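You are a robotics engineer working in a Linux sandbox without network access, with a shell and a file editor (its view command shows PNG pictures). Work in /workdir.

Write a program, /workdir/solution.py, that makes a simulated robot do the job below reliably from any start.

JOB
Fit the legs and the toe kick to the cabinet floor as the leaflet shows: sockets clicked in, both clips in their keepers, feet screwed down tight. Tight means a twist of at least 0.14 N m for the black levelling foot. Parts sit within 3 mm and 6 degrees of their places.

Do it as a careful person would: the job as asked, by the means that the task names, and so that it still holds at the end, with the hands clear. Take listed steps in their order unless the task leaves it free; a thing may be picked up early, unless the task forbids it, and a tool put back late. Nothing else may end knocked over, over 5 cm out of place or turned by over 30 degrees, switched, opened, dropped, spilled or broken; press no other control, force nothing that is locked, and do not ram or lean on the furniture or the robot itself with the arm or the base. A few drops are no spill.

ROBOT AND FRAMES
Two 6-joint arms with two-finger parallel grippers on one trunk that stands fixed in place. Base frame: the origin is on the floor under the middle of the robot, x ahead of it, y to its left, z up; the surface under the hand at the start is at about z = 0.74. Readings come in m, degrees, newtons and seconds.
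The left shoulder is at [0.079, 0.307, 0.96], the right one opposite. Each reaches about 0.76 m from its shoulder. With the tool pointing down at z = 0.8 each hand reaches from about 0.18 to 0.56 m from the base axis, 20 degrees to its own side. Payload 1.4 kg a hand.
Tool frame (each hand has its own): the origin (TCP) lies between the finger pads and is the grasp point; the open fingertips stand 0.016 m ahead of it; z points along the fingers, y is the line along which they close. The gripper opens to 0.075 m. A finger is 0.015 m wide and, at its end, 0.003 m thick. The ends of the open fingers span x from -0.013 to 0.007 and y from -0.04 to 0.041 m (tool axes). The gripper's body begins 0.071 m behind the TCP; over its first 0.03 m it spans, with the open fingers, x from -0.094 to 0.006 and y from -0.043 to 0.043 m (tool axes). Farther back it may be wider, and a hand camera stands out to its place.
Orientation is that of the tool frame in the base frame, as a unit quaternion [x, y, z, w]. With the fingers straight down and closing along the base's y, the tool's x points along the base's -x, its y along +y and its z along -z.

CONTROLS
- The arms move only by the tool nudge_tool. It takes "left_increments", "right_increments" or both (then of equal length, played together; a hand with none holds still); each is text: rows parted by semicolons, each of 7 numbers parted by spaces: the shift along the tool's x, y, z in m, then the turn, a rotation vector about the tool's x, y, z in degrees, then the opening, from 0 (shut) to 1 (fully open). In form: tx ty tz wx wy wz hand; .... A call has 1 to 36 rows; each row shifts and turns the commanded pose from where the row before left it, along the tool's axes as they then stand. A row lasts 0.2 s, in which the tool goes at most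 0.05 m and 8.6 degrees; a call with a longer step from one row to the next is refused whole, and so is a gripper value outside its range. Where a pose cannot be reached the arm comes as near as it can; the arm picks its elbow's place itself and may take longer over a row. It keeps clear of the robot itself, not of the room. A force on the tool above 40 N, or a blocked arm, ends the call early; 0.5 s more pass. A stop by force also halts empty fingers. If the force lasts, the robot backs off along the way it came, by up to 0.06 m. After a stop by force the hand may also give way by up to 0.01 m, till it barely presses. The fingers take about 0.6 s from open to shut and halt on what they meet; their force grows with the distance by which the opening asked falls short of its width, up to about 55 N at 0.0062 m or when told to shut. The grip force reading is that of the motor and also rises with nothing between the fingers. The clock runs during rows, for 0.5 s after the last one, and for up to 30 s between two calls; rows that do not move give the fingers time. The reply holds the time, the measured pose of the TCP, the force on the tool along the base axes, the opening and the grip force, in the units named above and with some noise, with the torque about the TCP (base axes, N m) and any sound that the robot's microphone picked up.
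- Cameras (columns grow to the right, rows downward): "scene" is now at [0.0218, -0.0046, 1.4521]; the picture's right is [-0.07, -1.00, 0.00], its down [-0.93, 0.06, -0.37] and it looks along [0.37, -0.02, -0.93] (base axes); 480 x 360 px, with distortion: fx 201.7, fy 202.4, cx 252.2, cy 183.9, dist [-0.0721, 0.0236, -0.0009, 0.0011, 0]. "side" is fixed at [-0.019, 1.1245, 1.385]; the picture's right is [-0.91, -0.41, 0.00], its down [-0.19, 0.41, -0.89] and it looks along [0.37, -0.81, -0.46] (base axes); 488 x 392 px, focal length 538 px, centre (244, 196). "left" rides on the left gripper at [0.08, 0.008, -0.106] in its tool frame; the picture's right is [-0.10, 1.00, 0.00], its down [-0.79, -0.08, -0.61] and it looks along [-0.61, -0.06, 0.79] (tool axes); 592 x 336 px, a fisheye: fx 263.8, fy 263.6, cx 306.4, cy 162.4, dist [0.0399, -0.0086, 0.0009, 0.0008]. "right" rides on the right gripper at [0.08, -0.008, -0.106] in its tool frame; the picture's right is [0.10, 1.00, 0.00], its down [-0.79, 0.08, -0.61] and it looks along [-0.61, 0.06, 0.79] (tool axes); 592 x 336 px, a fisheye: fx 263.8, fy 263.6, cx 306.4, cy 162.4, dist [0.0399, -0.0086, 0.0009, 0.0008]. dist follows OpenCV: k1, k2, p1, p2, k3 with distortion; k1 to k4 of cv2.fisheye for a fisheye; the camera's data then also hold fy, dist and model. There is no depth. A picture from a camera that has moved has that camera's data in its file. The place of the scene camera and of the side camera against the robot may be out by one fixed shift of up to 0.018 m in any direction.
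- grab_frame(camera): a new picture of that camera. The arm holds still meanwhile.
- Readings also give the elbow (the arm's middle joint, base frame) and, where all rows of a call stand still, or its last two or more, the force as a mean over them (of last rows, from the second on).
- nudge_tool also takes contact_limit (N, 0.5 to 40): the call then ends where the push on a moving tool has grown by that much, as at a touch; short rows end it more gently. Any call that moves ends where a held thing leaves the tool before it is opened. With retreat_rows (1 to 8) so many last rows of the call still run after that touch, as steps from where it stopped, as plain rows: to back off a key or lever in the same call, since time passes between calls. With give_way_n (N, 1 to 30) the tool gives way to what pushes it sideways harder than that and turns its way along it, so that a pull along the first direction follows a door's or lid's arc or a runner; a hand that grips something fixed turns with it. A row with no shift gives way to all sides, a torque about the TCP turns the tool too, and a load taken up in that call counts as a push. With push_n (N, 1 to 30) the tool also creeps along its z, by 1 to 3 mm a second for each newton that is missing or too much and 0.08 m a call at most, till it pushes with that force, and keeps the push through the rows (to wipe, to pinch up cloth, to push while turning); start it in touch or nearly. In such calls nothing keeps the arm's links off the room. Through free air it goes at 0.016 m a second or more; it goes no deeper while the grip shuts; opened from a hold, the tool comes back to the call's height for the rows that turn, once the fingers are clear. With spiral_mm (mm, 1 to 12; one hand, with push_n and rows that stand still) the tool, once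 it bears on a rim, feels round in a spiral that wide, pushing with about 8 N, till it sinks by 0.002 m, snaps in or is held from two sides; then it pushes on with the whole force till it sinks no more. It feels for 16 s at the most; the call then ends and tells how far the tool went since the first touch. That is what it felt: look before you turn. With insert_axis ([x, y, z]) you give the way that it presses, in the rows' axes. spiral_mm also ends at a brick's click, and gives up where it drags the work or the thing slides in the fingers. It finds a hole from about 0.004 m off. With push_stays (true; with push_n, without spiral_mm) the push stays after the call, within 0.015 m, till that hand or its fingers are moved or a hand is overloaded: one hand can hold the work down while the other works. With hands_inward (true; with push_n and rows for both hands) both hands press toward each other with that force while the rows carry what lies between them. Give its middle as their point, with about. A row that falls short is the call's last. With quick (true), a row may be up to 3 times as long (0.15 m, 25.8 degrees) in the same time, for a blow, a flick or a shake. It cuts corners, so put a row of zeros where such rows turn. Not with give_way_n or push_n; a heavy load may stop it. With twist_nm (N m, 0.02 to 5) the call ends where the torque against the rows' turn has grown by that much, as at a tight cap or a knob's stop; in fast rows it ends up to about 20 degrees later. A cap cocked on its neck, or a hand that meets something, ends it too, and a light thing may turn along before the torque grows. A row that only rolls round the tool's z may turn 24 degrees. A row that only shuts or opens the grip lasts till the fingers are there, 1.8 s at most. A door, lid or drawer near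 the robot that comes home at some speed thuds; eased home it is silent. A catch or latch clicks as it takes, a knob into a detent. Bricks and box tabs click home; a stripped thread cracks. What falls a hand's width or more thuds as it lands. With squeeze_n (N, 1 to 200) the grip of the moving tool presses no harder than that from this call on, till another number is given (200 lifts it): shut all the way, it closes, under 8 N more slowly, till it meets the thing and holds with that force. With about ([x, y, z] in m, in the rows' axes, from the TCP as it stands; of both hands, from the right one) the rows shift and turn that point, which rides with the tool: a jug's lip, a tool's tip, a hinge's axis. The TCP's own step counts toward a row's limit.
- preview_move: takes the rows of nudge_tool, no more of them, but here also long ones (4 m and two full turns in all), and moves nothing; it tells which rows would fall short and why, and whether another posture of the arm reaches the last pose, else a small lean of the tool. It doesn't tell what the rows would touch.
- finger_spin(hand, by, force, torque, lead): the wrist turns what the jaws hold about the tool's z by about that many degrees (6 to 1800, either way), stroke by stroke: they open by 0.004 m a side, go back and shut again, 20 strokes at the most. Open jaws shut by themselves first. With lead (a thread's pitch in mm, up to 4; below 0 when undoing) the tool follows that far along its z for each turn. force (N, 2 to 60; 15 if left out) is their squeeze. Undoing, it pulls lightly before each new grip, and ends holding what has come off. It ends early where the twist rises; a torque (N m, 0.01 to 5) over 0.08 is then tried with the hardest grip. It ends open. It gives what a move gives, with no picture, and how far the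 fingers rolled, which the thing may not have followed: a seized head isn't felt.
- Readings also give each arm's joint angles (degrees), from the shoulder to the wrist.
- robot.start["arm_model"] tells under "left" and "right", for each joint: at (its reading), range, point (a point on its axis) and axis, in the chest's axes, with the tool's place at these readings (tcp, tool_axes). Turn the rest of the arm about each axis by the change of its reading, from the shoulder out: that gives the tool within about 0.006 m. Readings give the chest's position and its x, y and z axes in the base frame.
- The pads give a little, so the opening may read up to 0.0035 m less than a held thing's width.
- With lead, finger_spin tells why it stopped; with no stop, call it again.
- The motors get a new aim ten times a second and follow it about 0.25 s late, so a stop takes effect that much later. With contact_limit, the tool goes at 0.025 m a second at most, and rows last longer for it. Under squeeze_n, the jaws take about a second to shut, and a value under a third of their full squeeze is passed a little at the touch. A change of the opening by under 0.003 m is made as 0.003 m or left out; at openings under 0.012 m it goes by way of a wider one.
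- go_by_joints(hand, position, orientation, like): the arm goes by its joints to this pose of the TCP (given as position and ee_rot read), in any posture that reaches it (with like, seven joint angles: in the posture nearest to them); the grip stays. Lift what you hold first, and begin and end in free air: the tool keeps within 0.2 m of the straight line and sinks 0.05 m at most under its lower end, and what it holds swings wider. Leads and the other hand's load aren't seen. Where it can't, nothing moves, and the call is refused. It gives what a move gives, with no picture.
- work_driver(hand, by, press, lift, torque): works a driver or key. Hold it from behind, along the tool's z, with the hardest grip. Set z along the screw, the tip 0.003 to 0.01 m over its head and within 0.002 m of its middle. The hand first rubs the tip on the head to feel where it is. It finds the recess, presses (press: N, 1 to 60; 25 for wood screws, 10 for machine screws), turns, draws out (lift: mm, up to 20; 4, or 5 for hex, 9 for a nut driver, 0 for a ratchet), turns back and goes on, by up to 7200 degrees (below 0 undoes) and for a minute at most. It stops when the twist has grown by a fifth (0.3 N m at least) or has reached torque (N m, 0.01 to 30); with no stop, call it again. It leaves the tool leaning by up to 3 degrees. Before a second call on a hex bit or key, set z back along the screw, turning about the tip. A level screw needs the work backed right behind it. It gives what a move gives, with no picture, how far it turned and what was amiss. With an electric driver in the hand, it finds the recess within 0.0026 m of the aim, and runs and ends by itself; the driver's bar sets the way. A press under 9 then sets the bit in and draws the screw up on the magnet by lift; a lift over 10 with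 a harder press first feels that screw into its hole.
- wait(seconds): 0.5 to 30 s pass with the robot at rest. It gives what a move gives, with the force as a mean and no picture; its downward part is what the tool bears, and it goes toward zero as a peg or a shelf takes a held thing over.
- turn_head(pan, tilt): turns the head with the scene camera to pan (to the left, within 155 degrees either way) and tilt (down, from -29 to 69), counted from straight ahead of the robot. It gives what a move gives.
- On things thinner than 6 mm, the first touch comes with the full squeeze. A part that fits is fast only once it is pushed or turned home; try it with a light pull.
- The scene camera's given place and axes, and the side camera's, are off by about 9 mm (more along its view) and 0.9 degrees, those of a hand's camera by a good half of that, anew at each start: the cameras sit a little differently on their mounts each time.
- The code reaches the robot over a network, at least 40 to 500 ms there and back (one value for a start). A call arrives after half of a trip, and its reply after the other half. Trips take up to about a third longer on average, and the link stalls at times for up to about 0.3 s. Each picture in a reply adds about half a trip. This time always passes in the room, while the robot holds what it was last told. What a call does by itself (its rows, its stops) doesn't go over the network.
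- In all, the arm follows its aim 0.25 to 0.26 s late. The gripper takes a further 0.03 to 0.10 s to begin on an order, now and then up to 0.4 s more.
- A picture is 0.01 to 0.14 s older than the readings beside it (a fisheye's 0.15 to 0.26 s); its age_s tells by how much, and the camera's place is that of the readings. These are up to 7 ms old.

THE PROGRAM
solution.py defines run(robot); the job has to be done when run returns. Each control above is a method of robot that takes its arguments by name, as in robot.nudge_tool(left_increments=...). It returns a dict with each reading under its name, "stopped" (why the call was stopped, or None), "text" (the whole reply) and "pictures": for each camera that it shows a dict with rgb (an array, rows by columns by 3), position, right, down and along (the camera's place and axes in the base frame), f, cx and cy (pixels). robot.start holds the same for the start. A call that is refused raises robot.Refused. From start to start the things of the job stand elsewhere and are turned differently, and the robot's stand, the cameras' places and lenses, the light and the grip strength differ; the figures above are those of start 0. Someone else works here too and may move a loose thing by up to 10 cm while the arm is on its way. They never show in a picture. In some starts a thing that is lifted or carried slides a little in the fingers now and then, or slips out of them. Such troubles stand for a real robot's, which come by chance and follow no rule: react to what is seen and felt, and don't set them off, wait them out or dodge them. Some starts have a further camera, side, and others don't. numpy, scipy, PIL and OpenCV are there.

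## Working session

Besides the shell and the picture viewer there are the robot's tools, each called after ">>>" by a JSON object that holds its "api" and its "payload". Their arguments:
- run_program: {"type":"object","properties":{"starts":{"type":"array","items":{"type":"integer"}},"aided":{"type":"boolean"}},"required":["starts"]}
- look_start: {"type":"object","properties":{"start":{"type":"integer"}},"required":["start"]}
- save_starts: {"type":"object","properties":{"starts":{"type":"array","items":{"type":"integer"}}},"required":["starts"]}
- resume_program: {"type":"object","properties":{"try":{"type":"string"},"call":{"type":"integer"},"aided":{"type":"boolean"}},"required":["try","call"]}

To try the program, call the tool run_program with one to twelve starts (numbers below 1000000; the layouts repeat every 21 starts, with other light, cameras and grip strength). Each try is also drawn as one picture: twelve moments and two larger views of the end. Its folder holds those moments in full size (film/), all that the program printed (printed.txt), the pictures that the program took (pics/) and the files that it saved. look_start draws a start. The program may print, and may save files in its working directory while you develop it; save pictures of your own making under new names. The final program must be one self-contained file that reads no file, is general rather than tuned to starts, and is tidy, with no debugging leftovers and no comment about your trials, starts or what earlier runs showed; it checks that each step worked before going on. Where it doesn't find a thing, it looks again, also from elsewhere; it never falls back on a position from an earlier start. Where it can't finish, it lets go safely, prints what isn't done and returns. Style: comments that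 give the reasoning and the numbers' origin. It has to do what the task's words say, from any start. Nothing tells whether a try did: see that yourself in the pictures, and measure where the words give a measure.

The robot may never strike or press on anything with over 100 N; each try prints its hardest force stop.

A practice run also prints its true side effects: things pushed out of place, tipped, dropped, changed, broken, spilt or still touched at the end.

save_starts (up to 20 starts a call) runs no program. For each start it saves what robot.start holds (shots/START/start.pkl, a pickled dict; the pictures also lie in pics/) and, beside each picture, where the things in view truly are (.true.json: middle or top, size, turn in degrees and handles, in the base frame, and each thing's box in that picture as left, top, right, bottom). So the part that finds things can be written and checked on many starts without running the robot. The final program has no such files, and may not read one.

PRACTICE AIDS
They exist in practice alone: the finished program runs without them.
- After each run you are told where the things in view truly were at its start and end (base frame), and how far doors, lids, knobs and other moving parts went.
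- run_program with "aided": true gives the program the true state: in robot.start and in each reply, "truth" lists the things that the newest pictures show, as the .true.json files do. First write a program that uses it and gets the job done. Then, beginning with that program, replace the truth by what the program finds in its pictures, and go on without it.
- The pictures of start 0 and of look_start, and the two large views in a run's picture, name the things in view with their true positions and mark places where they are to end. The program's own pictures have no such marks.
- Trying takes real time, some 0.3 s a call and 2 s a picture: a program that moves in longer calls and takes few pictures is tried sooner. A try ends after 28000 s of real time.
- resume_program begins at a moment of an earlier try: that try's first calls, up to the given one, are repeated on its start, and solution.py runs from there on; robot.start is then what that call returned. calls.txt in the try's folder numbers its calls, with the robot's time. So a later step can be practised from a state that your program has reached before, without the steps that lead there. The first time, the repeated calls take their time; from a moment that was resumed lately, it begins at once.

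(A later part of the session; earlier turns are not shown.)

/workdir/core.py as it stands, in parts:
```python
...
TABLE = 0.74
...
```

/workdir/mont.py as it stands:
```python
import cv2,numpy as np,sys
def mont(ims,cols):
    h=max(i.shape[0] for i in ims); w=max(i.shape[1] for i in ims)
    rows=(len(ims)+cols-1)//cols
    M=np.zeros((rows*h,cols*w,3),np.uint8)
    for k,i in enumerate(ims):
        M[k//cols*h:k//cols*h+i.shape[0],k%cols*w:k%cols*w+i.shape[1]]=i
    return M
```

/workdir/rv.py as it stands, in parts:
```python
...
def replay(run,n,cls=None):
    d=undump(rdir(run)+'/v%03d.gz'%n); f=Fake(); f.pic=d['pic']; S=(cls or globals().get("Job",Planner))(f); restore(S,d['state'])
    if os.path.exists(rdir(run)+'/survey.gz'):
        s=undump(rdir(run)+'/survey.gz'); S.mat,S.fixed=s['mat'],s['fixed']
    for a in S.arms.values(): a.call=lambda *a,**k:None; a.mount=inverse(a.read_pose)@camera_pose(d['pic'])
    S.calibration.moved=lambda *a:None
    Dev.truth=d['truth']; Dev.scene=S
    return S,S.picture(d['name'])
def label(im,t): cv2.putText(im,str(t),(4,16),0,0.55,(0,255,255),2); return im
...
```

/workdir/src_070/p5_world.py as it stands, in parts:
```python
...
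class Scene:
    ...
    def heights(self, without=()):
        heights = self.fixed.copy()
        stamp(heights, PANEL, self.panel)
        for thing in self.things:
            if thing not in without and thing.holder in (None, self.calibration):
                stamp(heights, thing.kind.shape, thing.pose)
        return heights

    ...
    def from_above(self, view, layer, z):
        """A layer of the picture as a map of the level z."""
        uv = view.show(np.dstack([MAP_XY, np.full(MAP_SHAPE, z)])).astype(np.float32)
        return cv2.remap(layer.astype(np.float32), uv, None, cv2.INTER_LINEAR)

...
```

```bash
cd /workdir && grep -n -E "TROUBLE|== survey|plan |CHECKPOINT" runs/071_start206/log.txt | cut -c1-260 | sed -n '1,12p;$p' && cat src/p5_world.py
```

```text
54:  71 == survey panel err [1.  4.2 0. ] 0.2 15 [] toe kick [1 3 1] y0 t0/0 d0.43; socket [3 7 3] y1 t0/0 d0.35; leg [3 7 1] y-3 t0/0 d0.40; leg [3 6 1] y1 t0/0 d0.36; socket [1 5 2] y0 t31/31 d0.39; socket [ 4  3 -1] y-0 t1/0 d0.29; clip [3 4 1] y-1 t0/0 d0.
55:  74 plan DRAG foot [678 364 758] left c29.7 w48 lean32 [10.5 61.3 63.6 16.3 -3.7 54.3] [-109.4  -11.4    0. ] 2.7s
56:  77 plan DRAG foot [678 364 758] left c29.7 w48 lean32 [10.5 61.3 63.6 16.3 -3.7 54.3] [-109.4  -11.4    0. ] 2.9s
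60:  86 !! TROUBLE there is no way to put the foot aside call 48 pic 15 attempt prepare gather put_aside approach plan plan_aside cheapest
61:  86 CHECKPOINT  48
64:  90 CHECKPOINT  50
66:  90 plan socket [ 328 -389  759] right c2.0 g11 w0.0 lean15 room15 roll-0 -> lean15 room16 roll-26 [492 -36 758] final 0.1s
73:  95 plan socket [577 -61 755] right c5.0 g13 w0.0 lean30 room14 roll-24 -> lean30 room25 roll-27 [492 -36 758] final 0.1s
78:  99 plan socket [576 -60 754] right c4.1 g13 w0.0 lean30 room14 roll-24 -> lean30 room25 roll-26 [492 -35 758] final 0.1s
101: 119 CHECKPOINT  77
103: 119 plan socket [ 548 -255  757] right c7.6 g14 w0.0 lean6 room10 roll-31 -> lean38 room30 roll46 [380  60 769] STAGE 0.4s
107: 125 plan socket [ 221 -207  757] right c7.5 g8 w0.0 lean7 room11 roll-52 -> lean8 room13 roll-83 [380  80 769] STAGE 0.4s
940:    if Dev.troubles>=MAX_TROUBLES: raise TooMany('too many troubles')


# ------------------------------------------------------------------------------- calibration

class Calibration:
    """A Kalman filter over all that is off: for each arm its base, its joints' fixed errors,
    their errors that come and go with the posture, and the camera's mount; the head camera's
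    mount; and the panel's pose. It also stands for the panel as the holder of fitted parts."""

    SIZE = 60
    FIXED = {"left": slice(0, 6), "right": slice(24, 30)}
    PASSING = {"left": slice(6, 12), "right": slice(30, 36)}
    BASE = {"left": slice(12, 18), "right": slice(36, 42)}
    MOUNT = {"left": slice(18, 24), "right": slice(42, 48), "scene": slice(48, 54)}
    PLACE = slice(54, 60)
    # Degrees. The task gives 2 to 6 at the fingertips; nearly all of it sits in the wrist.
    FIXED_SPREAD = np.array([0.5, 0.6, 0.6, 3, 3, 3])
    PASSING_SPREAD = np.array([0.07, 0.1, 0.1, 0.18, 0.18, 0.18])

    def __init__(self):
        self.x, self.P, self.panel = np.zeros(self.SIZE), np.zeros((self.SIZE,) * 2), None
        self.last_joints = {}
        for name in SIDES:
            self.restart(self.FIXED[name], np.diag(self.FIXED_SPREAD ** 2))
            self.restart(self.PASSING[name], np.diag(self.PASSING_SPREAD ** 2))
            self.restart(self.BASE[name], spread((12, 4, 4), (0.4, 0.5, 0.2)))
            self.restart(self.MOUNT[name], spread((3, 3, 6), 0.4))
        self.restart(self.MOUNT["scene"], spread((9, 9, 14), 0.9))

    def restart(self, part, cov):
        self.x[part] = self.P[part] = self.P[:, part] = 0
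        self.P[part, part] = cov

    def set_panel(self, X):
        self.panel = X
        self.restart(self.PLACE, spread((20, 20, 1), (0.1, 0.1, 3)))

    def loosen_panel(self, millimetres, degrees):
        self.P[self.PLACE, self.PLACE] += spread((millimetres, millimetres, 0), (0, 0, degrees))

    @property
    def pose(self):
        return self.panel @ twist(self.x[self.PLACE])

    def offsets(self, name, x=None):
        x = self.x if x is None else x
        return x[self.FIXED[name]] + x[self.PASSING[name]]

    def base(self, name, x=None):
        at = shoulder(SIDES[name])
        return shift(at) @ twist((self.x if x is None else x)[self.BASE[name]]) @ shift(-at)

    def correction(self, name, q, x=None):
        """What turns a pose as read into the true one."""
        read, true = tool_at(SIDES[name], [q, q + self.offsets(name, x)])
        return self.base(name, x) @ true @ inverse(read)

    def mounted(self, view, x=None):
        return view.given @ twist((self.x if x is None else x)[self.MOUNT[view.name]])

    def camera(self, view, x=None):
        if view.name not in SIDES:
            return self.mounted(view, x)
        return self.correction(view.name, view.joints, x) @ self.mounted(view, x)

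    def panel_in(self, view, x):
        return inverse(self.camera(view, x)) @ self.panel @ twist(x[self.PLACE])

    def base_in(self, view, x):
        return inverse(self.camera(view, x))

    def tool_in(self, view, x=None):
        return inverse(self.mounted(view, x)) @ view.tool

    def moved(self, name, q):
        """The passing errors are forgotten over some 30 degrees of travel."""
        keep = np.exp(-0.02 - norm(q - self.last_joints.get(name, q)) / 30)
        part = self.PASSING[name]
        self.last_joints[name] = q
        self.x[part] *= keep
        self.P[part] *= keep
        self.P[:, part] *= keep
        self.P[part, part] += (1 - keep ** 2) * np.diag(self.PASSING_SPREAD ** 2)

    def linear(self, predict, view, x):
        X, H = predict(view, x), np.zeros((6, self.SIZE))
        parts = [table[view.name] for table in (self.FIXED, self.PASSING, self.BASE, self.MOUNT)
                 if view.name in table]
        for k in np.r_[(*parts, self.PLACE)]:
            D = inverse(X) @ predict(view, x + 1e-6 * np.eye(self.SIZE)[k])
            H[:, k] = D[[0, 1, 2, 2, 0, 1], [3, 3, 3, 1, 2, 0]] / 1e-6
        return X, H

    def expect(self, predict, view):
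        """The pose in the camera that predict gives, and its covariance."""
        X, H = self.linear(predict, view, self.x)
        return X, H @ self.P @ H.T

    def learn(self, predict, view, fit):
        # Neighbouring edge points share their errors, hence half the information and a floor.
        noise = np.linalg.inv(fit.info / 2 + np.eye(6)) + spread_in(spread(0.15, 0.04), fit.X)
        X, cov = self.expect(predict, view)
        miss = untwist(inverse(X) @ fit.X)
        if view.name in SIDES and miss @ np.linalg.solve(cov + noise, miss) > 20:
            # A surprise: under load or at full stretch the joints give way by up to a degree.
            part = self.PASSING[view.name]
            self.P[part, part] += np.diag((5 * self.PASSING_SPREAD) ** 2)
        x = self.x
        for _ in range(3):
            X, H = self.linear(predict, view, x)
            gain = self.P @ H.T @ np.linalg.inv(H @ self.P @ H.T + noise)
            before, x = x, self.x + gain @ (untwist(inverse(X) @ fit.X) + H @ (x - self.x))
            if np.abs(H @ (x - before)).max() < 0.005:
                break
        rest = np.eye(self.SIZE) - gain @ H
        self.x, self.P = x, rest @ self.P @ rest.T + gain @ noise @ gain.T
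        view.pose = self.camera(view)


# ------------------------------------------------------------------------------- height maps
# Seen from above, in cells of 2 mm; rows run along x.

CELL, MAP_CORNER, MAP_SHAPE = 0.002, np.array([-0.1, -0.85]), (575, 850)
MAP_XY = MAP_CORNER + CELL * np.stack(np.indices(MAP_SHAPE), -1)
# The slab that carries the arms; it can overhang the table.
PLATFORM = Shape([box((-74, 166), (-430, 430), (797, 857), BLACK)], DARK)
ARM_BASES = Shape([Tube(1000 * shoulder(side)[:2], 58, (857, 1040), BLACK) for side in SIDES.values()], DARK)


def cells(points):
    k = ((points[..., :2] - MAP_CORNER) / CELL + 0.5).astype(np.int32)
    return np.clip(k[..., 0], 0, MAP_SHAPE[0] - 1), np.clip(k[..., 1], 0, MAP_SHAPE[1] - 1)


def largest(mask):
    _, labels, stats, _ = cv2.connectedComponentsWithStats(mask.astype(np.uint8))
    return labels == 1 + stats[1:, cv2.CC_STAT_AREA].argmax() if len(stats) > 1 else labels > 0


def filled(mask):
    """The convex hull of a mask."""
    out = np.zeros(mask.shape, np.uint8)
    if mask.any():
        cv2.fillConvexPoly(out, cv2.convexHull(cv2.findNonZero(mask.astype(np.uint8))), 1)
    return out > 0


def stamp(heights, shape, X):
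    """Raise a height map to the tops of a shape's solids."""
    for solid in shape.solids:
        points = carry(X, solid.points)
        hull = cv2.convexHull(np.stack(cells(points)[::-1], -1))
        x, y, w, h = cv2.boundingRect(hull)
        patch = cv2.fillConvexPoly(np.zeros((h, w), np.float32), hull - np.int32([x, y]),
                                   float(points[:, 2].max()))
        np.maximum(heights[y:y + h, x:x + w], patch, out=heights[y:y + h, x:x + w])


class Obstacles:
    """A height map, widened by each of some clearances."""

    CLEARANCES = (0.002, 0.004, 0.008, 0.014, 0.022)

    def __init__(self, heights):
        self.maps = []
        for step in np.diff((0,) + self.CLEARANCES):
            heights = cv2.dilate(heights, disc(round(step / CELL)))
            self.maps.append(heights)

    def level(self, points, margin):
        """How many of the clearances each cloud keeps while it stays a margin above the map."""
        rows, columns = cells(points)
        flat, z = rows * MAP_SHAPE[1] + columns, points[..., 2] - margin
        level, alive = np.zeros(len(points), int), np.arange(len(points))
        for heights in self.maps:
            alive = alive[(z[alive] > heights.ravel()[flat[alive]]).all(-1)]
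            level[alive] += 1
        return level


# ------------------------------------------------------------------------------------- scene

class Scene:
    """What is known of the table, and the ways to learn it from pictures."""

    def __init__(self, robot):
        self.robot, self.calibration = robot, Calibration()
        self.arms, self.things, self.mats = {}, [], {}
        self.mat = self.fixed = None
        self.numbers = itertools.count()
        self.snapped, self.last_loss = False, np.array([0.2, 0, TABLE])

    @property
    def panel(self):
        return self.calibration.pose

    def loose(self, kind=None):
        return [t for t in self.things if t.holder is None and kind in (None, t.kind)]

    def missing(self):
        return [k for k in LEAFLET_ORDER if sum(t.kind is k for t in self.things) < k.count]

    def heights(self, without=()):
        heights = self.fixed.copy()
        stamp(heights, PANEL, self.panel)
        for thing in self.things:
            if thing not in without and thing.holder in (None, self.calibration):
                stamp(heights, thing.kind.shape, thing.pose)
        return heights

    def support(self, point):
        """Height of the level on which a thing at this point would rest."""
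        x, y, _ = np.abs(carry(inverse(self.panel), point))
        return self.panel[2, 3] if x < 0.19 and y < 0.12 else TABLE

    def sunk(self, kind, pose):
        """How far a part at this pose would reach into what it stands on."""
        points = carry(pose, kind.points)
        return max(0, min(map(self.support, points[::8])) - points[:, 2].min())

    def picture(self, name):
        arm = self.arms.get(name)
        if arm:
            # A picture is up to 0.26 s old, and a stretched arm is slow to come to rest.
            arm.call("wait", seconds=0.5 if arm.joints[2] > 45 else 2)
        view = View(self.robot.grab_frame(camera=name)["pictures"][name], self.mats.get(name))
        view.name, view.number, self.mats[name] = name, next(self.numbers), view.mat
        if arm:
            view.joints, view.tool, view.width = arm.joints, arm.read_pose, arm.width
            view.given = arm.read_pose @ arm.mount
            self.calibration.moved(name, arm.joints)
        view.pose = self.calibration.camera(view)
        return view

    def standing(self, without=()):
        """All that is known, with its pose."""
        posed = [(PLATFORM, LEVEL)] + [(t.kind.shape, t.pose) for t in self.things if t not in without]
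        if self.calibration.panel is not None and PANEL not in without:
            posed.append((PANEL, self.panel))
        return posed

    def bodies(self, view, without=()):
        """All that is known to stand in a picture, posed in its camera's frame."""
        posed = [(shape, inverse(view.pose) @ X) for shape, X in self.standing(without)]
        if view.name in SIDES:
            tool = self.calibration.tool_in(view)
            posed.append((HOUSING, tool))
            posed += [(FINGERS[s], tool @ shift([0, s * view.width / 2, 0])) for s in FINGERS]
        return [(shape, X) for shape, X in posed if carry(X, shape.middle)[2] > -shape.radius]

    # -- calibrating

    def see_fingers(self, view):
        """The fingers' place in the picture tells how the camera sits on its mount."""
        X, cov = self.calibration.expect(self.calibration.tool_in, view)
        fit = best_fit(view, finger_pair(view.width), X, cov + spread(0.3, 0.1), [(HOUSING, X)], 10)
        if fit.quality > 0.45:
            self.calibration.learn(self.calibration.tool_in, view, fit)

    def see_platform(self, view):
        """The robot's own platform tells how the head camera sits."""
        X, cov = self.calibration.expect(self.calibration.base_in, view)
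        fit = max((Fit(view, PLATFORM, X, 1.5 * cov, seed=seed) for seed in range(8)), key=lambda f: f.score)
        if fit.quality > 0.5:
            # The arms hide its ends, so the fit says little of its place along the front edge.
            fit.info = np.linalg.inv(np.linalg.inv(fit.info + np.eye(6)) + spread((0, 25, 0), 0))
            self.calibration.learn(self.calibration.base_in, view, fit)

    def fit_panel(self, view, slack):
        """Sockets that have clicked in count as part of the panel: they hide its holes, and they
        show well where its edges are hidden."""
        sockets = [t for t in self.things if t.kind is SOCKETS and t.done]
        X, cov = self.calibration.expect(self.calibration.panel_in, view)
        cov = 1.5 * cov + spread((slack[0], slack[0], 0.3), (0.05, 0.05, slack[1])) + spread_in(spread(2, 0.3), X)
        return best_fit(view, panel_with(sockets), X, cov, self.bodies(view, [PANEL, *sockets]), 5, enough=0.55)

    def see_panel(self, view):
        """Calibrate on the panel, allowing for a shove if it is not where it was.
        None if too little of it can show in this picture."""
        for slack in ((0.3, 0.05), (4, 1.5)):
            fit = self.fit_panel(view, slack)
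            if fit.outline.weight.sum() < 40:
                return None
            if fit.quality > 0.45 and fit.score > 0.4:
                if slack[0] > 1:
                    self.calibration.loosen_panel(*slack)
                self.calibration.learn(self.calibration.panel_in, view, fit)
                return True
        return False

    # -- the whole table, from the head

    def from_above(self, view, layer, z):
        """A layer of the picture as a map of the level z."""
        uv = view.show(np.dstack([MAP_XY, np.full(MAP_SHAPE, z)])).astype(np.float32)
        return cv2.remap(layer.astype(np.float32), uv, None, cv2.INTER_LINEAR)

    def map_mat(self, view):
        """The mat, and the leaflet: the large white area that reaches into it from behind."""
        green = np.uint8(self.from_above(view, view.classes[MAT], TABLE) > 0.5)
< truncated lines 315-338 >
....calibration.panel is None:
            half = min(rot(2, [0, 180]),
                       key=lambda R: lookup(view.tone, view.pixels(carry(fit.X @ R, holes)))[:, 0].sum())
        else:
            half = min(rot(2, [0, 180]), key=lambda R: gap(X @ R, self.panel)[1])
        fit = best_fit(view, PANEL, fit.X @ half, cov, others)
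        if fit.quality < 0.35:
            raise Trouble("the panel is not to be seen")
        self.calibration.set_panel(X @ half)
        self.calibration.learn(self.calibration.panel_in, view, fit)

    def map_fixtures(self, view):
        """Heights of what never moves: the table, the wooden holders, the leaflet and the robot."""
        self.fixed = np.full(MAP_SHAPE, TABLE, np.float32)
        wood = view.classes[WOOD] * ~view.cover(self.bodies(view, self.loose(SOCKETS) + self.loose(FEET)), 3)
        wood = ((self.from_above(view, wood, TABLE + 0.012) > 0.5) & self.mat).astype(np.uint8)
        wood = cv2.morphologyEx(cv2.morphologyEx(wood, cv2.MORPH_OPEN, disc(3)), cv2.MORPH_CLOSE, disc(13))
        # The sockets' rack is broad and 14 mm high, the feet's channel narrow and 19 mm.
        rack = cv2.dilate(cv2.morphologyEx(wood, cv2.MORPH_OPEN, disc(14)), disc(8))
        self.fixed += wood * np.where(rack, 0.014, 0.019)
        # The leaflet leans back by about 35 degrees and is 0.25 m high. Only at its foot does
        # the map show it as wide as it is.
        columns = np.flatnonzero(self.leaflet.any(0))
        if len(columns) > 50:
            x, y = MAP_XY[self.leaflet.argmax(0)[columns], columns][len(columns) // 4:-len(columns) // 4].T
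            slope, offset = np.polyfit(y, x, 1)
            behind, along = MAP_XY @ [1, -slope] - offset + 0.004, MAP_XY @ [slope, 1]
            foot = along[(self.leaflet > 0) & (behind < 0.04)]
            within = (behind > 0) & (along > foot.min() - 0.004) & (along < foot.max() + 0.004)
            self.fixed += within * np.minimum(0.02 + 1.7 * behind, 0.3)
        stamp(self.fixed, PLATFORM, LEVEL)
        stamp(self.fixed, ARM_BASES, LEVEL)

    # -- single things

    def see(self, view, thing, *slacks, least=0.42, changes=()):
        """Measure a thing near its known pose. True if the picture bears it out. A wider slack
        is tried unless a narrower one has fitted plainly, and has to fit distinctly better."""
        guess, best = inverse(view.pose) @ thing.pose, None
        held = thing.holder in self.arms.values()
        # The glossy board, and a part in the hand's shade, take on the colours around them.
        colour = 0.3 if thing.kind is BOARDS or held else 0.6
        for slack in slacks:
            fit = best_fit(view, thing.kind.shape, guess, thing.cov + slack, self.bodies(view, [thing]), 3)
            if fit.score > least and fit.support > 15 and fit.colours()[0] > colour:
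                best, least = fit, fit.score + (0.13 if held else 0.05)
                if fit.score > 0.68:
                    break
        if best is None:
            return False
        # Most close views show neither end of the board, and a fitted leg cannot turn.
        if thing.kind is not BOARDS and thing.holder is not self.calibration:
            changes = thing.kind.subtle
        best = best.scanned(changes)
        X = best.X.copy()
        if thing.kind in (SOCKETS, LEGS, CLIPS):
            # From near by, their bevelled edges make these seem 1.3 mm farther off than they are.
            X[:3, 3] -= 0.0013 * unit(carry(X, thing.kind.shape.middle))
        thing.put(view.pose @ X)
        thing.cov, thing.seen_from, thing.seen_in = best.narrowed(), norm(X[:3, 3]), view.number
        return True

    def see_standing(self, view, thing, changes=()):
        """Measure a thing that is known to stand upright on the table or the panel. A view that
        shows little must not undo a better one, so it is first taken not to have moved."""
        X = thing.pose
        thing.put(shift([*X[:2, 3], self.support(X[:3, 3])]) @ rot(2, thing.heading))
        thing.cov[2:5] = thing.cov[:, 2:5] = 0
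        return self.see(view, thing, spread((0.1, 1, 0.5), (0.15, 0.15, 0.3)), spread((6, 6, 0.5), (0.15, 0.15, 3)),
                        least=0.48, changes=changes)

    def unhidden(self, eye, thing, bodies):
        """Which of a thing's points these bodies leave in sight of an eye."""
        points = carry(inverse(eye) @ thing.pose, thing.kind.points)
        return cast([(shape, inverse(eye) @ X) for shape, X in bodies], unit(points))[0] > norm(points) - 0.003

    def in_view(self, view, thing):
        """The share of a thing that nothing known hides and that lies inside the picture."""
        points = carry(inverse(view.pose) @ thing.pose, thing.kind.points)
        bodies = [(shape, view.pose @ X) for shape, X in self.bodies(view, [thing])]
        return (self.unhidden(view.pose, thing, bodies) & view.inside(view.pixels(points)) & (points[:, 2] > 0)).mean()

    def has_left(self, view, thing):
        """Whether a thing's place is in plain view and lacks its colour."""
        mask = view.silhouette(thing.kind.shape, inverse(view.pose) @ thing.pose) > 0
        return self.in_view(view, thing) > 0.6 and view.likeness(thing.kind.shape)[mask].mean() < 0.45

    def resting_slack(self, thing, millimetres, degrees):
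        """Doubt about a resting thing: mostly in its place and heading."""
        return spread_in(spread((millimetres, millimetres, 1.5), (1, 1, degrees)),
                         inverse(upright(thing.pose)))

    def review(self, view, wanted=None, near=0.42):
        """Measure again the loose things in plain view, and a wanted one even if it is partly
        hidden; forget those that are not there, and find those that are missing."""
        doubted = []
        for thing in sorted(self.loose(), key=lambda t: norm(t.middle - view.pose[:3, 3])):
            distance = norm(thing.middle - view.pose[:3, 3])
            shown = self.in_view(view, thing) if distance < near else 0
            if thing.kind is BOARDS:
                if shown > 0.2:
                    thing.doubts = 0 if self.see_standing(view, thing) else thing.doubts + (thing is wanted)
                if thing.doubts > 1:
                    self.things.remove(thing)
            # Kind and rest are decided anew whenever the camera has come much nearer.
            elif shown > (0.4 if thing is wanted else 0.8) and (
                    distance < 0.7 * thing.seen_from
                    or not self.see(view, thing, self.resting_slack(thing, 2.5, 3), least=0.5)
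                    or self.sunk(thing.kind, thing.pose) > 0.007):
                self.things.remove(thing)
                doubted.append(thing)
        self.find(view, SMALL_KINDS, near)
        # Against the leaflet or the panel a part is hard to find afresh. It is kept if it still
        # fits, and for two more looks if at least its colour is still there.
        for thing in doubted:
            if all(norm(other.middle - thing.middle) > 0.035 for other in self.loose()):
                fits = self.see(view, thing, self.resting_slack(thing, 5, 8), least=0.55)
                thing.doubts = 0 if fits else thing.doubts + 1
                if fits or (thing.doubts < 3 and not self.has_left(view, thing)):
                    self.things.append(thing)
        for thing in self.loose():
            if thing.seen_in == view.number:
                self.ground(view, thing)

    def ground(self, view, thing):
        """Correct a thing's measured pose by how it has to rest."""
        # A leg, foot or clip that seems nearly upright is so exactly, as nothing could prop it.
        if thing.kind in (LEGS, FEET, CLIPS) and tilt(thing.pose) < 9:
            middle = thing.kind.shape.middle
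            thing.put(shift(thing.middle) @ rot(2, thing.heading) @ shift(-middle))
        # If it seems sunk, either the distance or the camera's height is off: half each.
        sight = view.pose[:3, 3] - thing.middle
        thing.put(shift(self.sunk(thing.kind, thing.pose) * (sight / sight[2] + UP) / 2) @ thing.pose)

    def find(self, view, kinds, near):
        """Explain the blobs of these kinds' colours that no known thing accounts for."""
        uv = np.dstack(np.meshgrid(*(np.arange(1.5, n, 4) for n in view.size)))
        free = ~view.cover(self.bodies(view, [] if kinds == (BOARDS,) else [PANEL]), 2)

        def over_mat(height):
            ground = view.on_level(uv, TABLE + height)
            within = self.mat[cells(ground)] & view.inside(uv, 0) & (norm(ground - view.pose[:3, 3]) < near + 0.15)
            return np.kron(within, np.ones((4, 4), bool)) & free

        # A part stands on the mat, but its top may show against the leaflet.
        tried = ~over_mat(0.015)
        allowed = ~tried | over_mat(0.05)
        likeness = np.max([view.likeness(k.shape) for k in kinds], 0)
        for _ in range(24):
            mask = cv2.morphologyEx(np.uint8((likeness > 0.5) & allowed & ~tried), cv2.MORPH_OPEN,
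                                    disc(3 if view.fisheye else 1))
            blob = largest(mask)
            if not blob.any():
                return
            centre = np.argwhere(blob).mean(0)[::-1]
            reach = norm(view.on_level(centre, TABLE + 0.02) - view.pose[:3, 3])
            # The smallest part, a clip on its side, shows some 900 square mm.
            small = blob.sum() * (reach / view.focal[0]) ** 2 < 4e-4
            thing = None if small or reach > near else self.explain(view, blob, allowed, kinds)
            if thing is None:
                tried |= blob
                continue
            thing.seen_in = view.number
            self.add(thing)
            allowed &= ~view.cover([(thing.kind.shape, inverse(view.pose) @ thing.pose)], 2)
            self.ground(view, thing)
            if kinds == (BOARDS,):
                return

    def add(self, thing):
        """Two things cannot share a place; and one too many means that another has gone."""
        for old in self.loose():
            if norm(old.middle - thing.middle) < (0.06 if old.seen_from > 0.6 > thing.seen_from
                                                  and old.kind is thing.kind else 0.025):
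                self.things.remove(old)
        self.things.append(thing)

    def guesses(self, view, blob, allowed, kinds, propped=False):
        """The kinds and resting poses whose silhouettes best cover a blob, or a part of it."""
        x, y, w, h = cv2.boundingRect(np.uint8(blob))
        centre, to_camera = np.argwhere(blob).mean(0)[::-1], inverse(view.pose)
        support, guesses = self.support(view.on_level(centre, TABLE + 0.03)), []
        # What seems to be on the panel may hang down over its edge.
        for kind, floor in itertools.product(kinds, {support, TABLE} if propped else [support]):
            shape, likeness = kind.shape, view.likeness(kind.shape)
            if (likeness[blob] > 0.7).mean() < 0.15:
                continue
            pixels = view.focal[0] / norm(view.on_level(centre, floor + 0.04) - view.pose[:3, 3])
            half = int(1.25 * shape.radius * pixels) + 2
            votes = np.pad((2 * likeness - 1) * allowed, half).astype(np.float32)
            window, matches = votes[y:y + h + 2 * half, x:x + w + 2 * half], []
            for R, unusual in kind.poses(3 if kind is BOARDS else 24 if propped else 15, propped):
                middle = carry(R, shape.middle)

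                def pose_at(uv):
                    return shift(view.on_level(uv, floor + middle[2]) - middle) @ R

                template = view.silhouette(shape, to_camera @ pose_at(centre), centre - half, (2 * half + 1,) * 2)
                match = cv2.matchTemplate(window, np.float32(template), cv2.TM_CCORR)
                _, most, _, at = cv2.minMaxLoc(match)
                matches.append((most / blob.sum() - unusual, unusual, pose_at(np.add(at, (x, y)) * 1.0)))
            # Two for each way to rest, lest one with many headings crowd out the others.
            chosen = []
            for value, unusual, X in sorted(matches, key=lambda m: -m[0]):
                if len(chosen) < 6 + 2 * propped and sum(abs(tilt(X) - tilt(Y)) < 1 for Y in chosen) < 2 + propped \
                        and all(min(gap(X @ S, Y)[1] for S in kind.alike) > 22 for Y in chosen):
                    chosen.append(X)
                    guesses.append((value, unusual, kind, X))
        return [guess[1:] for guess in sorted(guesses, key=lambda guess: -guess[0])[:18 if propped else 9]]

    def explain(self, view, blob, allowed, kinds):
        """The part that best explains a blob, if any does."""
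        others = self.bodies(view)

        def fitted(kind, X, millimetres, degrees, farther=0.0):
            slack = spread_in(spread(millimetres, degrees), inverse(shift(kind.shape.middle) @ upright(X)))
            sight = farther * unit(kind.shape.middle - carry(inverse(X), view.pose[:3, 3]))
            slack[:3, :3] += np.outer(sight, sight)
            return Fit(view, kind.shape, inverse(view.pose) @ X, slack, others, 3)

        def rated(kind, fit, unusual, least):
            (share, shown, shading), mask = fit.colours(), view.silhouette(kind.shape, fit.X)
            # The board's glossy face may mirror the mat, but then its long edges are plain.
            sound = fit.score > 0.55 and share > 0.5 and shown > 0.4 if kind is BOARDS else \
                fit.score > least and share > 0.7 and shown > 0.55 and allowed[mask > 0].mean() > 0.4
            if not sound or fit.support <= 10 + 15 * view.fisheye:
                return []
            covered = ((2 * view.likeness(kind.shape) - 1) * mask * allowed).sum() / blob.sum()
            # A hand camera tells a distance within a twentieth, so the part may seem sunk by that much.
            sunk = view.fisheye * self.sunk(kind, view.pose @ fit.X) / (0.05 * norm(fit.X[:3, 3]))
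            return [(0.7 * covered + fit.score + 0.5 * share + 0.3 * shading - unusual - sunk ** 2, kind, fit)]

        found = []
        for unusual, kind, X in self.guesses(view, blob, allowed, kinds):
            found += rated(kind, fitted(kind, X, (3, 3, 4), (2, 2, 2 if kind is BOARDS else 7)), unusual, 0.42)
        # A part that has fallen may be propped up on some edge.
        wanted = [kind for kind in self.missing() if kind in kinds and kind is not BOARDS]
        if view.fisheye and all(fit.score < 0.6 for _, _, fit in found):
            for unusual, kind, X in self.guesses(view, blob, allowed, wanted, propped=True):
                rough = fitted(kind, X, 3, 9, 0.012)
                if rough.score > 0.3:
                    found += rated(kind, fitted(kind, view.pose @ rough.X, 2, 4, 0.006), unusual, 0.58)
        if not found:
            return None
        _, kind, fit = max(found, key=lambda entry: entry[0])
        fit = fit.scanned(kind.subtle)
        return Thing(kind, view.pose @ fit.X, fit.narrowed(), norm(fit.X[:3, 3]))
```

```bash
cd /workdir && sed -n 312,340p src/p5_world.py && sed -n 1,300p src/p9_job.py
```

```text
        wood = self.from_above(view, view.classes[WOOD], TABLE + PANEL_THICKNESS) * self.mat
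        wood, matches = wood[::2, ::2].astype(np.float32), []
        for heading in range(0, 180, 3):
            x, y, _ = np.abs(carry(rot(2, -heading), grid((-240, 240), (-240, 240), (0, 0), 4))).T
            outside = np.maximum(x - 0.19, y - 0.12).reshape(121, 121)
            match = cv2.filter2D(wood, -1, np.float32(np.where(outside < 0, 1, -1.0 * (outside < 0.016))))
            matches.append((match.max(), heading, np.unravel_index(match.argmax(), match.shape)))
        _, heading, cell = max(matches)
        X = shift([*MAP_XY[::2, ::2][cell], TABLE + PANEL_THICKNESS]) @ rot(2, heading)
        holes = mm(*((x + peg, y, 0) for x, y in SOCKET_PLACES for peg in (-24, 24)))
        cov, others = spread((4, 4, 8), (0.7, 0.7, 1.5)), self.bodies(view, [PANEL, *self.things])
        fit = best_fit(view, PANEL, inverse(view.pose) @ X, cov, others)
        if self.calibration.panel is None:
            half = min(rot(2, [0, 180]),
                       key=lambda R: lookup(view.tone, view.pixels(carry(fit.X @ R, holes)))[:, 0].sum())
        else:
            half = min(rot(2, [0, 180]), key=lambda R: gap(X @ R, self.panel)[1])
        fit = best_fit(view, PANEL, fit.X @ half, cov, others)
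        if fit.quality < 0.35:
            raise Trouble("the panel is not to be seen")
        self.calibration.set_panel(X @ half)
        self.calibration.learn(self.calibration.panel_in, view, fit)

    def map_fixtures(self, view):
        """Heights of what never moves: the table, the wooden holders, the leaflet and the robot."""
        self.fixed = np.full(MAP_SHAPE, TABLE, np.float32)
        wood = view.classes[WOOD] * ~view.cover(self.bodies(view, self.loose(SOCKETS) + self.loose(FEET)), 3)
        wood = ((self.from_above(view, wood, TABLE + 0.012) > 0.5) & self.mat).astype(np.uint8)
        wood = cv2.morphologyEx(cv2.morphologyEx(wood, cv2.MORPH_OPEN, disc(3)), cv2.MORPH_CLOSE, disc(13))


# ---------------------------------------------------------------------------------- handling

class Handler(Planner):
    """Taking, carrying and putting down."""

    def approach(self, plan):
        """Hover, look and plan anew, until a picture from right above bears the plan out.
        If something hides the part from there, a picture from the side has to do."""
        above, proofs = None, []
        for loyalty in (1, 2, 3, 5, 8, 8, 8, 8):
            move = plan()
            self.intent, thing = (move, loyalty), move.thing
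            distance, angle = gap(move.arm.pose, move.hover)
            count = len(self.loose(thing.kind))
            if above is None or distance > 0.02 or angle > 20:
                move.arm.travel(move.hover, FULL_OPENING)
                above = self.picture(move.arm.name)
                self.see_panel(above)
                self.review(above, thing)
            elif thing.seen_in in (above.number, *proofs):
                self.intent = None
                return move
            else:
                above = None
                for view in self.views(thing.middle, 0.12, thing, count=1):
                    self.review(view, thing)
                    proofs.append(view.number)
            if len(self.loose(thing.kind)) < count and thing.kind in self.missing():
                self.last_loss = thing.middle
                raise Trouble(f"a {thing.kind.name} is no longer where it was")
        raise Trouble(f"no good view of a {thing.kind.name}")

    def close_on(self, move):
        """Go down from the hover and shut the fingers. By how much the tool missed its pose."""
        arm, thing, obstacles = move.arm, move.thing, Obstacles(self.heights([move.thing]))
        # As wide as the things around allow; the robot judges its way by the present opening.
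        openings = np.minimum(move.width + GAPE * np.array([2.5, 2, 1.5, 1]), FULL_OPENING)
        opening = max(openings, key=lambda w: min(3, arm.clearance(move.pick[None], w, obstacles)[0]))
        arm.send([], opening, rest=2)
        # The tool rests up to a centimetre off its aim, so it settles before the tips pass the top.
        arm.settle(move.raised(move.top + 0.006), within=0.002, degrees=2, tries=3)
        # Fingers that stop too wide have caught a socket's plate or a holder, and try higher up.
        for height in (0, 0.003):
            arm.settle(move.raised(height), within=0.0015, degrees=1.5, tries=4)
            missed = untwist(inverse(move.pick) @ arm.pose)
            if norm(missed[:3]) > 0.007:
                raise Trouble(f"the fingers do not get down to the {thing.kind.name}")
            stopped = arm.send([], 0, rest=2, squeeze_n=200)["stopped"]
            excess = arm.width - move.width + 0.0015
            if abs(excess) < 0.005 and not stopped:
                return missed
            if excess < 0 or height:
                raise Trouble(f"the fingers closed to {arm.width:.3f} m on the {thing.kind.name}")
            arm.send([], opening, rest=3)

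    def grasp(self, move, lift=HOVER):
        arm, thing, missed = move.arm, move.thing, self.close_on(move)
        arm.load_from = thing.pose
        # The pads centre the part and square it up, but leave it free to turn about their line.
        thing.holder, thing.X = arm, inverse(move.pick @ twist(missed * [1, 0, 1, 0, 1, 0])) @ thing.pose
        arm.load_width, arm.load_as_taken = move.width, thing.X
        thing.cov = spread_in(spread((1.5, 0.7, 1.5), (1.5, 2, 3)), shift(-PAD) @ thing.X)
        if thing.kind is BOARDS:
            # From within its own plane the camera cannot tell the board's height and slope.
            thing.cov = spread_in(spread((0.5, 0.7, 0.5), (0.7, 0.2, 2)), shift(-PAD) @ thing.X)
        arm.follow([shift(h * lift * UP) @ arm.pose for h in (0.2, 0.5, 1)], rest=0)

    def watch(self, thing, view):
        """Measure panel and held part in one picture; the part may have slid in the fingers."""
        panel_seen = self.see_panel(view)
        slacks = [spread(0.2, 0.15), spread((0.2, 1, 0.2), (3, 0.2, 3))] if thing.kind is BOARDS else \
            [spread((0.5, 0.3, 0.5), (0.5, 1, 0.5)), spread((4, 1, 4), (3, 12, 3))]
        if not self.see(view, thing, *(spread_in(slack, shift(-PAD) @ thing.X) for slack in slacks)):
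            raise Trouble(f"the {thing.kind.name} is not in the fingers as it should be")
        return panel_seen

    def holding_at(self, thing, target):
        """The tool's pose, near its present one, that brings its load to a target."""
        tools = target @ thing.kind.alike @ inverse(thing.X)
        return min(tools, key=lambda M: gap(M, thing.holder.pose)[1])

    def let_go(self, thing, holder):
        arm = thing.holder
        arm.send([], arm.load_width + GAPE, rest=3)
        thing.hand_to(holder)
        thing.cov = thing.cov + spread(1.5, 1.5)
        self.withdraw(arm)

    def withdraw(self, arm):
        """Straight up, or as far up as the arm reaches."""
        arm.send([arm.as_read(shift(h * UP) @ arm.pose) for h in (0.01, 0.025, HOVER)], rest=2)

    def lower(self, thing, most):
        """Go down in small steps until the thing is felt to stand."""
        arm, borne = thing.holder, []
        for _ in range(int(most / 0.002)):
            arm.send([shift(-0.002 * UP) @ arm.aim], rest=2)
            borne.append(arm.force[2])
            # The first step only turns the joints' friction round.
            if borne[-1] > min(borne[1:], default=np.inf) + (6 if thing.kind is BOARDS else 4):
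                return

    def set_down(self, move):
        arm, thing, target, height = move.arm, move.thing, move.target, 0.008
        points, floor = thing.kind.points, self.support(target[:3, 3])
        arm.travel(shift(0.025 * UP) @ move.place)
        view = self.picture(arm.name)
        try:
            self.watch(thing, view)
        except Trouble:
            # How it hangs is not known then, so the feeling for the table starts higher up.
            height = 0.025
        else:
            self.review(view)
            if self.heights()[cells(carry(target, points))].max() > floor + 0.004:
                raise Trouble(f"the place for the {thing.kind.name} is no longer free")
        # The hand makes up for the lean that the part has taken, if it can, but not for its heading.
        righted = twist([0, 0, 0, *np.cross((move.place @ thing.X)[:3, 2], target[:3, 2])])
        for turn in (righted, LEVEL):
            hanging = carry(turn @ move.place @ thing.X, points)
            way = carry(target, points).mean(0) - hanging.mean(0)
            pose = shift([*way[:2], floor + height - hanging[:, 2].min()]) @ turn @ move.place
            if joint_room(arm.joints_at(pose)) > 0 and gap(pose, move.place)[1] < 15:
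                break
        arm.settle(pose, thing.tip, 0.003, 2, tries=2)
        self.lower(thing, height + 0.014)
        if carry(thing.pose, points)[:, 2].min() > floor + height + 0.002:
            self.withdraw(arm)
            raise Trouble(f"something is under the {thing.kind.name}")
        self.let_go(thing, None)

    def hook_in(self, drag):
        """A stretched arm comes to rest some 3 mm off at random, so it may need several goes."""
        arm, entry = drag.arm, drag.raised(drag.top + 0.006)
        arm.send([], 0, rest=2, squeeze_n=200)
        for _ in range(3):
            arm.settle(entry, FINGERTIP, 0.0015, 2, tries=8)
            if norm(arm.off(entry, FINGERTIP)[:3]) < 0.0025:
                arm.anchor(arm.pose)
                return arm.work(FINGERTIP, [(pose, 0 * UP) for pose in between(entry, drag.pick, 3)], rest=2)
        raise Trouble(f"the fingers do not get to the {drag.thing.kind.name}")

    def draw_nearer(self, drag):
        arm, thing = drag.arm, drag.thing
        if drag.width:
            self.close_on(drag)
            arm.anchor(arm.pose)
        else:
            self.hook_in(drag)
        # As the joints turn back, their friction makes the hand bear down with some 3 N. That keeps
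        # a hook in a socket, but would overturn the light clip.
        arm.work(FINGERTIP, [(pose, 3 * UP * (thing.kind is CLIPS)) for pose in drag.track], rest=2)
        # Should the part stay where it is, the next try will be another.
        arm.mishaps.append(drag.pick)
        arm.send([], drag.width + GAPE * (drag.width > 0), rest=3)
        self.withdraw(arm)
        # It may have tipped or stayed behind, so it is found anew.
        self.things.remove(thing)
        self.last_loss = thing.middle + drag.way
        for view in self.views(self.last_loss, 0.12, count=1):
            self.review(view)

    def put_aside(self, thing):
        """A closer look may replace a thing by a new entry, so it is known by its place."""
        def plan():
            there = [other for other in self.loose() if norm(other.middle - thing.middle) < 0.04]
            if not there:
                raise Trouble(f"the {thing.kind.name} is not there")
            return self.plan_aside(min(there, key=lambda other: norm(other.middle - thing.middle)))

        self.carry_out(self.approach(plan))

    def carry_out(self, move):
        if isinstance(move, Drag):
            return self.draw_nearer(move)
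        self.grasp(move)
        if move.final:
            move.arm.travel(shift((move.thing.kind.stroke + 0.025) * UP) @ move.place)
        else:
            self.set_down(move)

    def bring(self, kind, seat):
        """Take a part and carry it over its seat, if need be putting it down on the way."""
        for _ in range(7):
            other = next((thing for thing in self.loose()
                          if thing.kind is not kind and self.lies_on(thing, kind, self.panel @ seat)), None)
            if other:
                self.put_aside(other)
                continue
            self.search(lambda: [kind] * (not self.loose(kind)))
            move = self.approach(lambda: self.plan(kind, self.panel @ seat))
            self.carry_out(move)
            if move.final:
                return move.thing
        raise Trouble(f"the {kind.name} cannot be brought to its seat")

    def endangered(self, thing):
        """Whether a part is out of reach, or will be once others are fitted, and can be fetched now."""
        if thing.kind not in (LEGS, CLIPS, FEET) or self.access(thing, self.heights_when_fitted(thing)).costs.min() \
                < min(self.access(thing).costs.min() + 3, 99):
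            return False
        try:
            return bool(self.plan_aside(thing))
        except Trouble:
            return False

    def gather(self):
        for _ in range(6):
            thing = next(filter(self.endangered, self.loose()), None)
            if thing is None:
                return
            self.put_aside(thing)

    # -- moving the panel

    def draw_panel(self, way):
        """Clear the way, then pull with a hand on each near socket, so that it does not turn."""
        self.panel_track = shift(np.outer((0, 1), way)) @ self.panel
        room = np.zeros(MAP_SHAPE, np.float32)
        for pose in self.panel_track:
            stamp(room, PANEL_ROOM, pose)
        for _ in self.things[:]:
            thing = next((t for t in self.loose() if room[cells(carry(t.pose, t.kind.points))].any()), None)
            if thing:
                self.put_aside(thing)
        self.panel_track = ()
        sockets = sorted((t for t in self.things if t.kind is SOCKETS and t.done), key=lambda t: t.middle[0])
        for arm in self.arms.values():
            arm.park()
        for arm in self.arms.values():
            socket = max(sockets[:2], key=lambda t: arm.side * t.middle[1])
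            access = Access([arm], SOCKETS, socket.pose, Obstacles(self.heights([socket])))
            move = self.cheapest([Move([arm], socket, access, access, access.costs + SOCKETS.costs)], [],
                                 "no hand can pull the panel")
            arm.follow(arm.route(move.hover, FULL_OPENING), FULL_OPENING, rest=2)
            self.see_panel(self.picture(arm.name))
            self.close_on(move)
            arm.anchor(arm.pose)
        holds = {arm: arm.pose for arm in self.arms.values()}
        # It slides at about 10 N; the hands take turns, 6 mm at a time.
        for share in np.linspace(0, 1, 2 + int(norm(way) / 0.006)):
            for arm, hold in holds.items():
                arm.work(PAD, [(shift(share * way) @ hold, 5 * unit(way))], rest=0)
        moved = np.mean([carry(arm.pose, PAD) - carry(hold, PAD) for arm, hold in holds.items()], 0)
        for arm, hold in holds.items():
            arm.work(PAD, [(shift(moved) @ hold, 0 * UP)])
        for arm in holds:
            arm.send([], FULL_OPENING, rest=3)
            self.withdraw(arm)
        self.panel_moved(moved)

    def push_panel(self, way):
        """Push it away with the flat of the shut fingers, on the middle of its near edge."""
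        across = self.panel[:3, 1] * np.sign(self.panel[0, 1])
        edge = self.panel[:3, 3] - 0.124 * unit(way) / (unit(way) @ across) - 0.012 * UP
        poses = hand_pose(edge, np.degrees(np.arctan2(across[1], across[0])) + [90, -90], 0) @ shift(-2 * PAD)
        arm, pose = max(itertools.product(self.arms.values(), poses), key=lambda choice: joint_room(
            choice[0].joints_at(shift(np.outer((0, 1), way)) @ choice[1])).min())
        back = shift(-0.015 * unit(way))
        arm.travel(shift(HOVER * UP) @ back @ pose, FULL_OPENING)
        self.see_panel(self.picture(arm.name))
        arm.send([], 0, rest=2, squeeze_n=200)
        arm.settle(back @ pose, within=0.002, degrees=2, tries=3)
        arm.anchor(back @ pose)
        arm.work(PAD, [(pose, force * unit(way)) for force in (0, 3, 6, 9)]
                 + [(shift(s * way) @ pose, 12 * unit(way)) for s in np.linspace(0, 1, 2 + int(norm(way) / 0.004))])
        moved = carry(arm.pose, 2 * PAD) - carry(pose, 2 * PAD)
        arm.work(PAD, [(shift(moved) @ M @ pose, 0 * UP) for M in (LEVEL, back)])
        self.withdraw(arm)
        self.panel_moved(moved)

    def panel_moved(self, moved):
        self.calibration.panel = shift(moved * [1, 1, 0]) @ self.calibration.panel
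        self.calibration.loosen_panel(6, 2)
        self.inspect_panel()


# ----------------------------------------------------------------------------------- fitting

# Of the foot's thread, from its fall per turn.
PITCH = 0.0025
# N m as read. The joints' friction may make up half of it, which leaves well over 0.14.
TIGHT = 0.45
# The opening in which the fingers pass round the foot's disc.
ROUND_THE_FOOT = 0.064


class Sweep:
    """The longest clockwise turn about a seat's axis that an arm can make with a grasp."""

    STEP = 7.5

    def __init__(self, arm, seat, grasp, obstacles):
        self.arm, self.seat, self.grasp = arm, seat, grasp
        self.tip = inverse(grasp)[:3, 3]
        headings = -np.arange(0, 720, self.STEP)
        tools = self.pose(headings, 0)
        free = np.minimum(*(joint_room(arm.joints_at(self.pose(headings, h))) for h in (0, 0.04))) > 4
```

```bash
cd /workdir && sed -n 53,66p runs/071_start206/log.txt | cut -c1-330; grep -n -E "TROUBLE" runs/071_start20*/log.txt | cut -c1-200; cat rv.py
```

```text
  71   add leg [235 588 780] t0
  71 == survey panel err [1.  4.2 0. ] 0.2 15 [] toe kick [1 3 1] y0 t0/0 d0.43; socket [3 7 3] y1 t0/0 d0.35; leg [3 7 1] y-3 t0/0 d0.40; leg [3 6 1] y1 t0/0 d0.36; socket [1 5 2] y0 t31/31 d0.39; socket [ 4  3 -1] y-0 t1/0 d0.29; clip [3 4 1] y-1 t0/0 d0.29; socket [3 4 1] y1 t0/0 d0.28; clip [-1  4  2] y0 t0/0 d0.32; leg [0 5
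  74 plan DRAG foot [678 364 758] left c29.7 w48 lean32 [10.5 61.3 63.6 16.3 -3.7 54.3] [-109.4  -11.4    0. ] 2.7s
  77 plan DRAG foot [678 364 758] left c29.7 w48 lean32 [10.5 61.3 63.6 16.3 -3.7 54.3] [-109.4  -11.4    0. ] 2.9s
  82 picture 15 left call 48
  83   add foot [602 412 756] t2
  83   add foot [680 365 756] t1
  86 !! TROUBLE there is no way to put the foot aside call 48 pic 15 attempt prepare gather put_aside approach plan plan_aside cheapest
  86 CHECKPOINT  48
  90 picture 16 scene call 50
  90   learn panel_in q0.72 s0.72 n163 [ 0.   0.9 -1. ] [ 0.1 -0.  -0.1] off  None
  90 CHECKPOINT  50
  90 == STEP socket [492. -36.] call 50 t127 cpu30
  90 plan socket [ 328 -389  759] right c2.0 g11 w0.0 lean15 room15 roll-0 -> lean15 room16 roll-26 [492 -36 758] final 0.1s
runs/071_start206/log.txt:60:  86 !! TROUBLE there is no way to put the foot aside call 48 pic 15 attempt prepare gather put_aside approach plan plan_aside cheapest
runs/071_start206/log.txt:852:1103 !! TROUBLE no foot can be taken call 823 pic 114 attempt step fit_foot bring approach plan cheapest
runs/071_start206/log.txt:858:1109 !! TROUBLE no foot can be taken call 825 pic 115 attempt step fit_foot bring approach plan cheapest
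runs/071_start206/log.txt:864:1113 !! TROUBLE no foot can be taken call 826 pic 116 attempt step fit_foot bring approach plan cheapest
runs/071_start206/log.txt:870:1118 !! TROUBLE no foot can be taken call 827 pic 117 attempt step fit_foot bring approach plan cheapest
runs/071_start206/log.txt:876:1123 !! TROUBLE no foot can be taken call 828 pic 118 attempt step fit_foot bring approach plan cheapest
runs/071_start206/log.txt:882:1128 !! TROUBLE no foot can be taken call 829 pic 119 attempt step fit_foot bring approach plan cheapest
runs/071_start206/log.txt:940:    if Dev.troubles>=MAX_TROUBLES: raise TooMany('too many troubles')
# replay helper: scene + view of picture n of a run
import sys,os,glob
os.environ['OMP_NUM_THREADS']='1'
from mont import mont
_src=open('/workdir/core.py').read(); _h=open('/workdir/hooks.py').read()
_h=_h.replace("_LOG=open('log.txt','w',buffering=1)","import sys; _LOG=sys.stdout").replace("_ST=int(_os.getcwd().split('start')[-1].split('_')[0])","_ST=0")
_h=_h.replace("@wrap(Scene,'picture')\n","")
exec(compile(_src,'core.py','exec')); exec(compile(_h,'hooks.py','exec'))
class Fake:
    start={f'{n}_{k}':v for n in SIDES for k,v in(('position',[0,0,0]),('ee_rot',[0,0,0,1]),('joint angles',[0]*7),('gripper_width',0),('ft_torque',[0]*3),('force',[0]*3))}
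    start['pictures']={n:dict(right=[1,0,0],down=[0,1,0],along=[0,0,1],position=[0,0,0]) for n in SIDES}
    def grab_frame(s,camera): return {'pictures':{camera:s.pic}}
def rdir(run): return glob.glob(f'/workdir/runs/{run}*')[0] if not os.path.isdir(f'/workdir/runs/{run}') else f'/workdir/runs/{run}'
def replay(run,n,cls=None):
    d=undump(rdir(run)+'/v%03d.gz'%n); f=Fake(); f.pic=d['pic']; S=(cls or globals().get("Job",Planner))(f); restore(S,d['state'])
    if os.path.exists(rdir(run)+'/survey.gz'):
        s=undump(rdir(run)+'/survey.gz'); S.mat,S.fixed=s['mat'],s['fixed']
    for a in S.arms.values(): a.call=lambda *a,**k:None; a.mount=inverse(a.read_pose)@camera_pose(d['pic'])
    S.calibration.moved=lambda *a:None
    Dev.truth=d['truth']; Dev.scene=S
    return S,S.picture(d['name'])
def label(im,t): cv2.putText(im,str(t),(4,16),0,0.55,(0,255,255),2); return im
if __name__=='__main__':
    run=sys.argv[1]; ims=[]; s=float(os.environ.get('S',1.3)); raw=os.environ.get('RAW')
    for n in sys.argv[2:]:
        S,v=replay(run,int(n))
        if not raw and v.name in SIDES:
            log=lambda *a:None
            S.see_panel(v)
            for t in S.things:
                if t.holder is S.arms[v.name]: S.see(v,t,spread(2,3))
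        im=draw(v,[] if raw=='2' else S.bodies(v),s)
        if os.environ.get('CROP'):
            x,y,w,h=[int(float(a)*s) for a in os.environ['CROP'].split(',')]; im=np.ascontiguousarray(im[y:y+h,x:x+w])
        ims.append(label(im,n))
    cv2.imwrite('/workdir/tmp/a.png',mont(ims,int(os.environ.get('C',2))))
```

```bash
cd /workdir && sed -n 296,311p src/p5_world.py && cat > t76.py <<'E'
# draw the obstacle map of a run over the head picture seen from above
from rv import *; import rv; rv.log=lambda *a:None
ims=[]
for a in sys.argv[1:]:
    run,n=a.split(':'); S,v=replay(run,int(n))
    top=np.dstack([S.from_above(v,v.rgb[:,:,k],TABLE) for k in (2,1,0)]); top=(255*(np.clip(top,0,255)/255)**0.7).astype('uint8')
    H=S.heights()
    for lv,c in((0.005,(0,255,255)),(0.03,(0,0,255)),(0.1,(255,0,255))):
        cs,_=cv2.findContours(np.uint8(H>TABLE+lv),cv2.RETR_LIST,cv2.CHAIN_APPROX_NONE); cv2.drawContours(top,cs,-1,c,1)
    ims.append(label(np.ascontiguousarray(top[::-1,::-1][30:480,60:790]),a))
cv2.imwrite('/workdir/tmp/a.png',mont(ims,2))
E
grep -n "scene call" runs/071_start203/log.txt runs/071_start200/log.txt | head; python3 t76.py 071_start206:16 071_start206:115 071_start203:1 071_start200:1
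```

```text
        return cv2.remap(layer.astype(np.float32), uv, None, cv2.INTER_LINEAR)

    def map_mat(self, view):
        """The mat, and the leaflet: the large white area that reaches into it from behind."""
        green = np.uint8(self.from_above(view, view.classes[MAT], TABLE) > 0.5)
        green = cv2.morphologyEx(green, cv2.MORPH_OPEN, disc(6))
        mat = filled(green & largest(cv2.dilate(green, disc(30))))
        # It may go on for some 6 cm where the platform hides it.
        hidden = self.from_above(view, view.cover([(PLATFORM, inverse(view.pose))], 3), TABLE) > 0.5
        mat |= hidden & np.roll(mat, -30, 0)
        white = (self.from_above(view, view.classes[WHITE], TABLE) > 0.5) & mat & (MAP_XY[..., 0] > 0.4)
        self.leaflet = np.uint8(filled(largest(cv2.morphologyEx(np.uint8(white), cv2.MORPH_CLOSE, disc(3)))))
        self.mat = cv2.erode(np.uint8(mat), disc(5)) > cv2.dilate(self.leaflet, disc(3))

    def find_panel(self, view):
        """The best match of a wooden rectangle, then the way round that suits its holes."""
runs/071_start203/log.txt:1:   3 picture 1 scene call 4
runs/071_start200/log.txt:1:   3 picture 1 scene call 4Traceback (most recent call last):
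  File "/workdir/t76.py", line 7, in <module>
    H=S.heights()
  File "core.py", line 1090, in heights
    stamp(heights, PANEL, self.panel)
                          ^^^^^^^^^^
  File "core.py", line 1080, in panel
    return self.calibration.pose
           ^^^^^^^^^^^^^^^^^^^^^
  File "core.py", line 928, in pose
    return self.panel @ twist(self.x[self.PLACE])
           ~~~~~~~~~~~^~~~~~~~~~~~~~~~~~~~~~~~~~~
ValueError: matmul: Input operand 0 does not have enough dimensions (has 0, gufunc core with signature (n?,k),(k,m?)->(n?,m?) requires 1)
```

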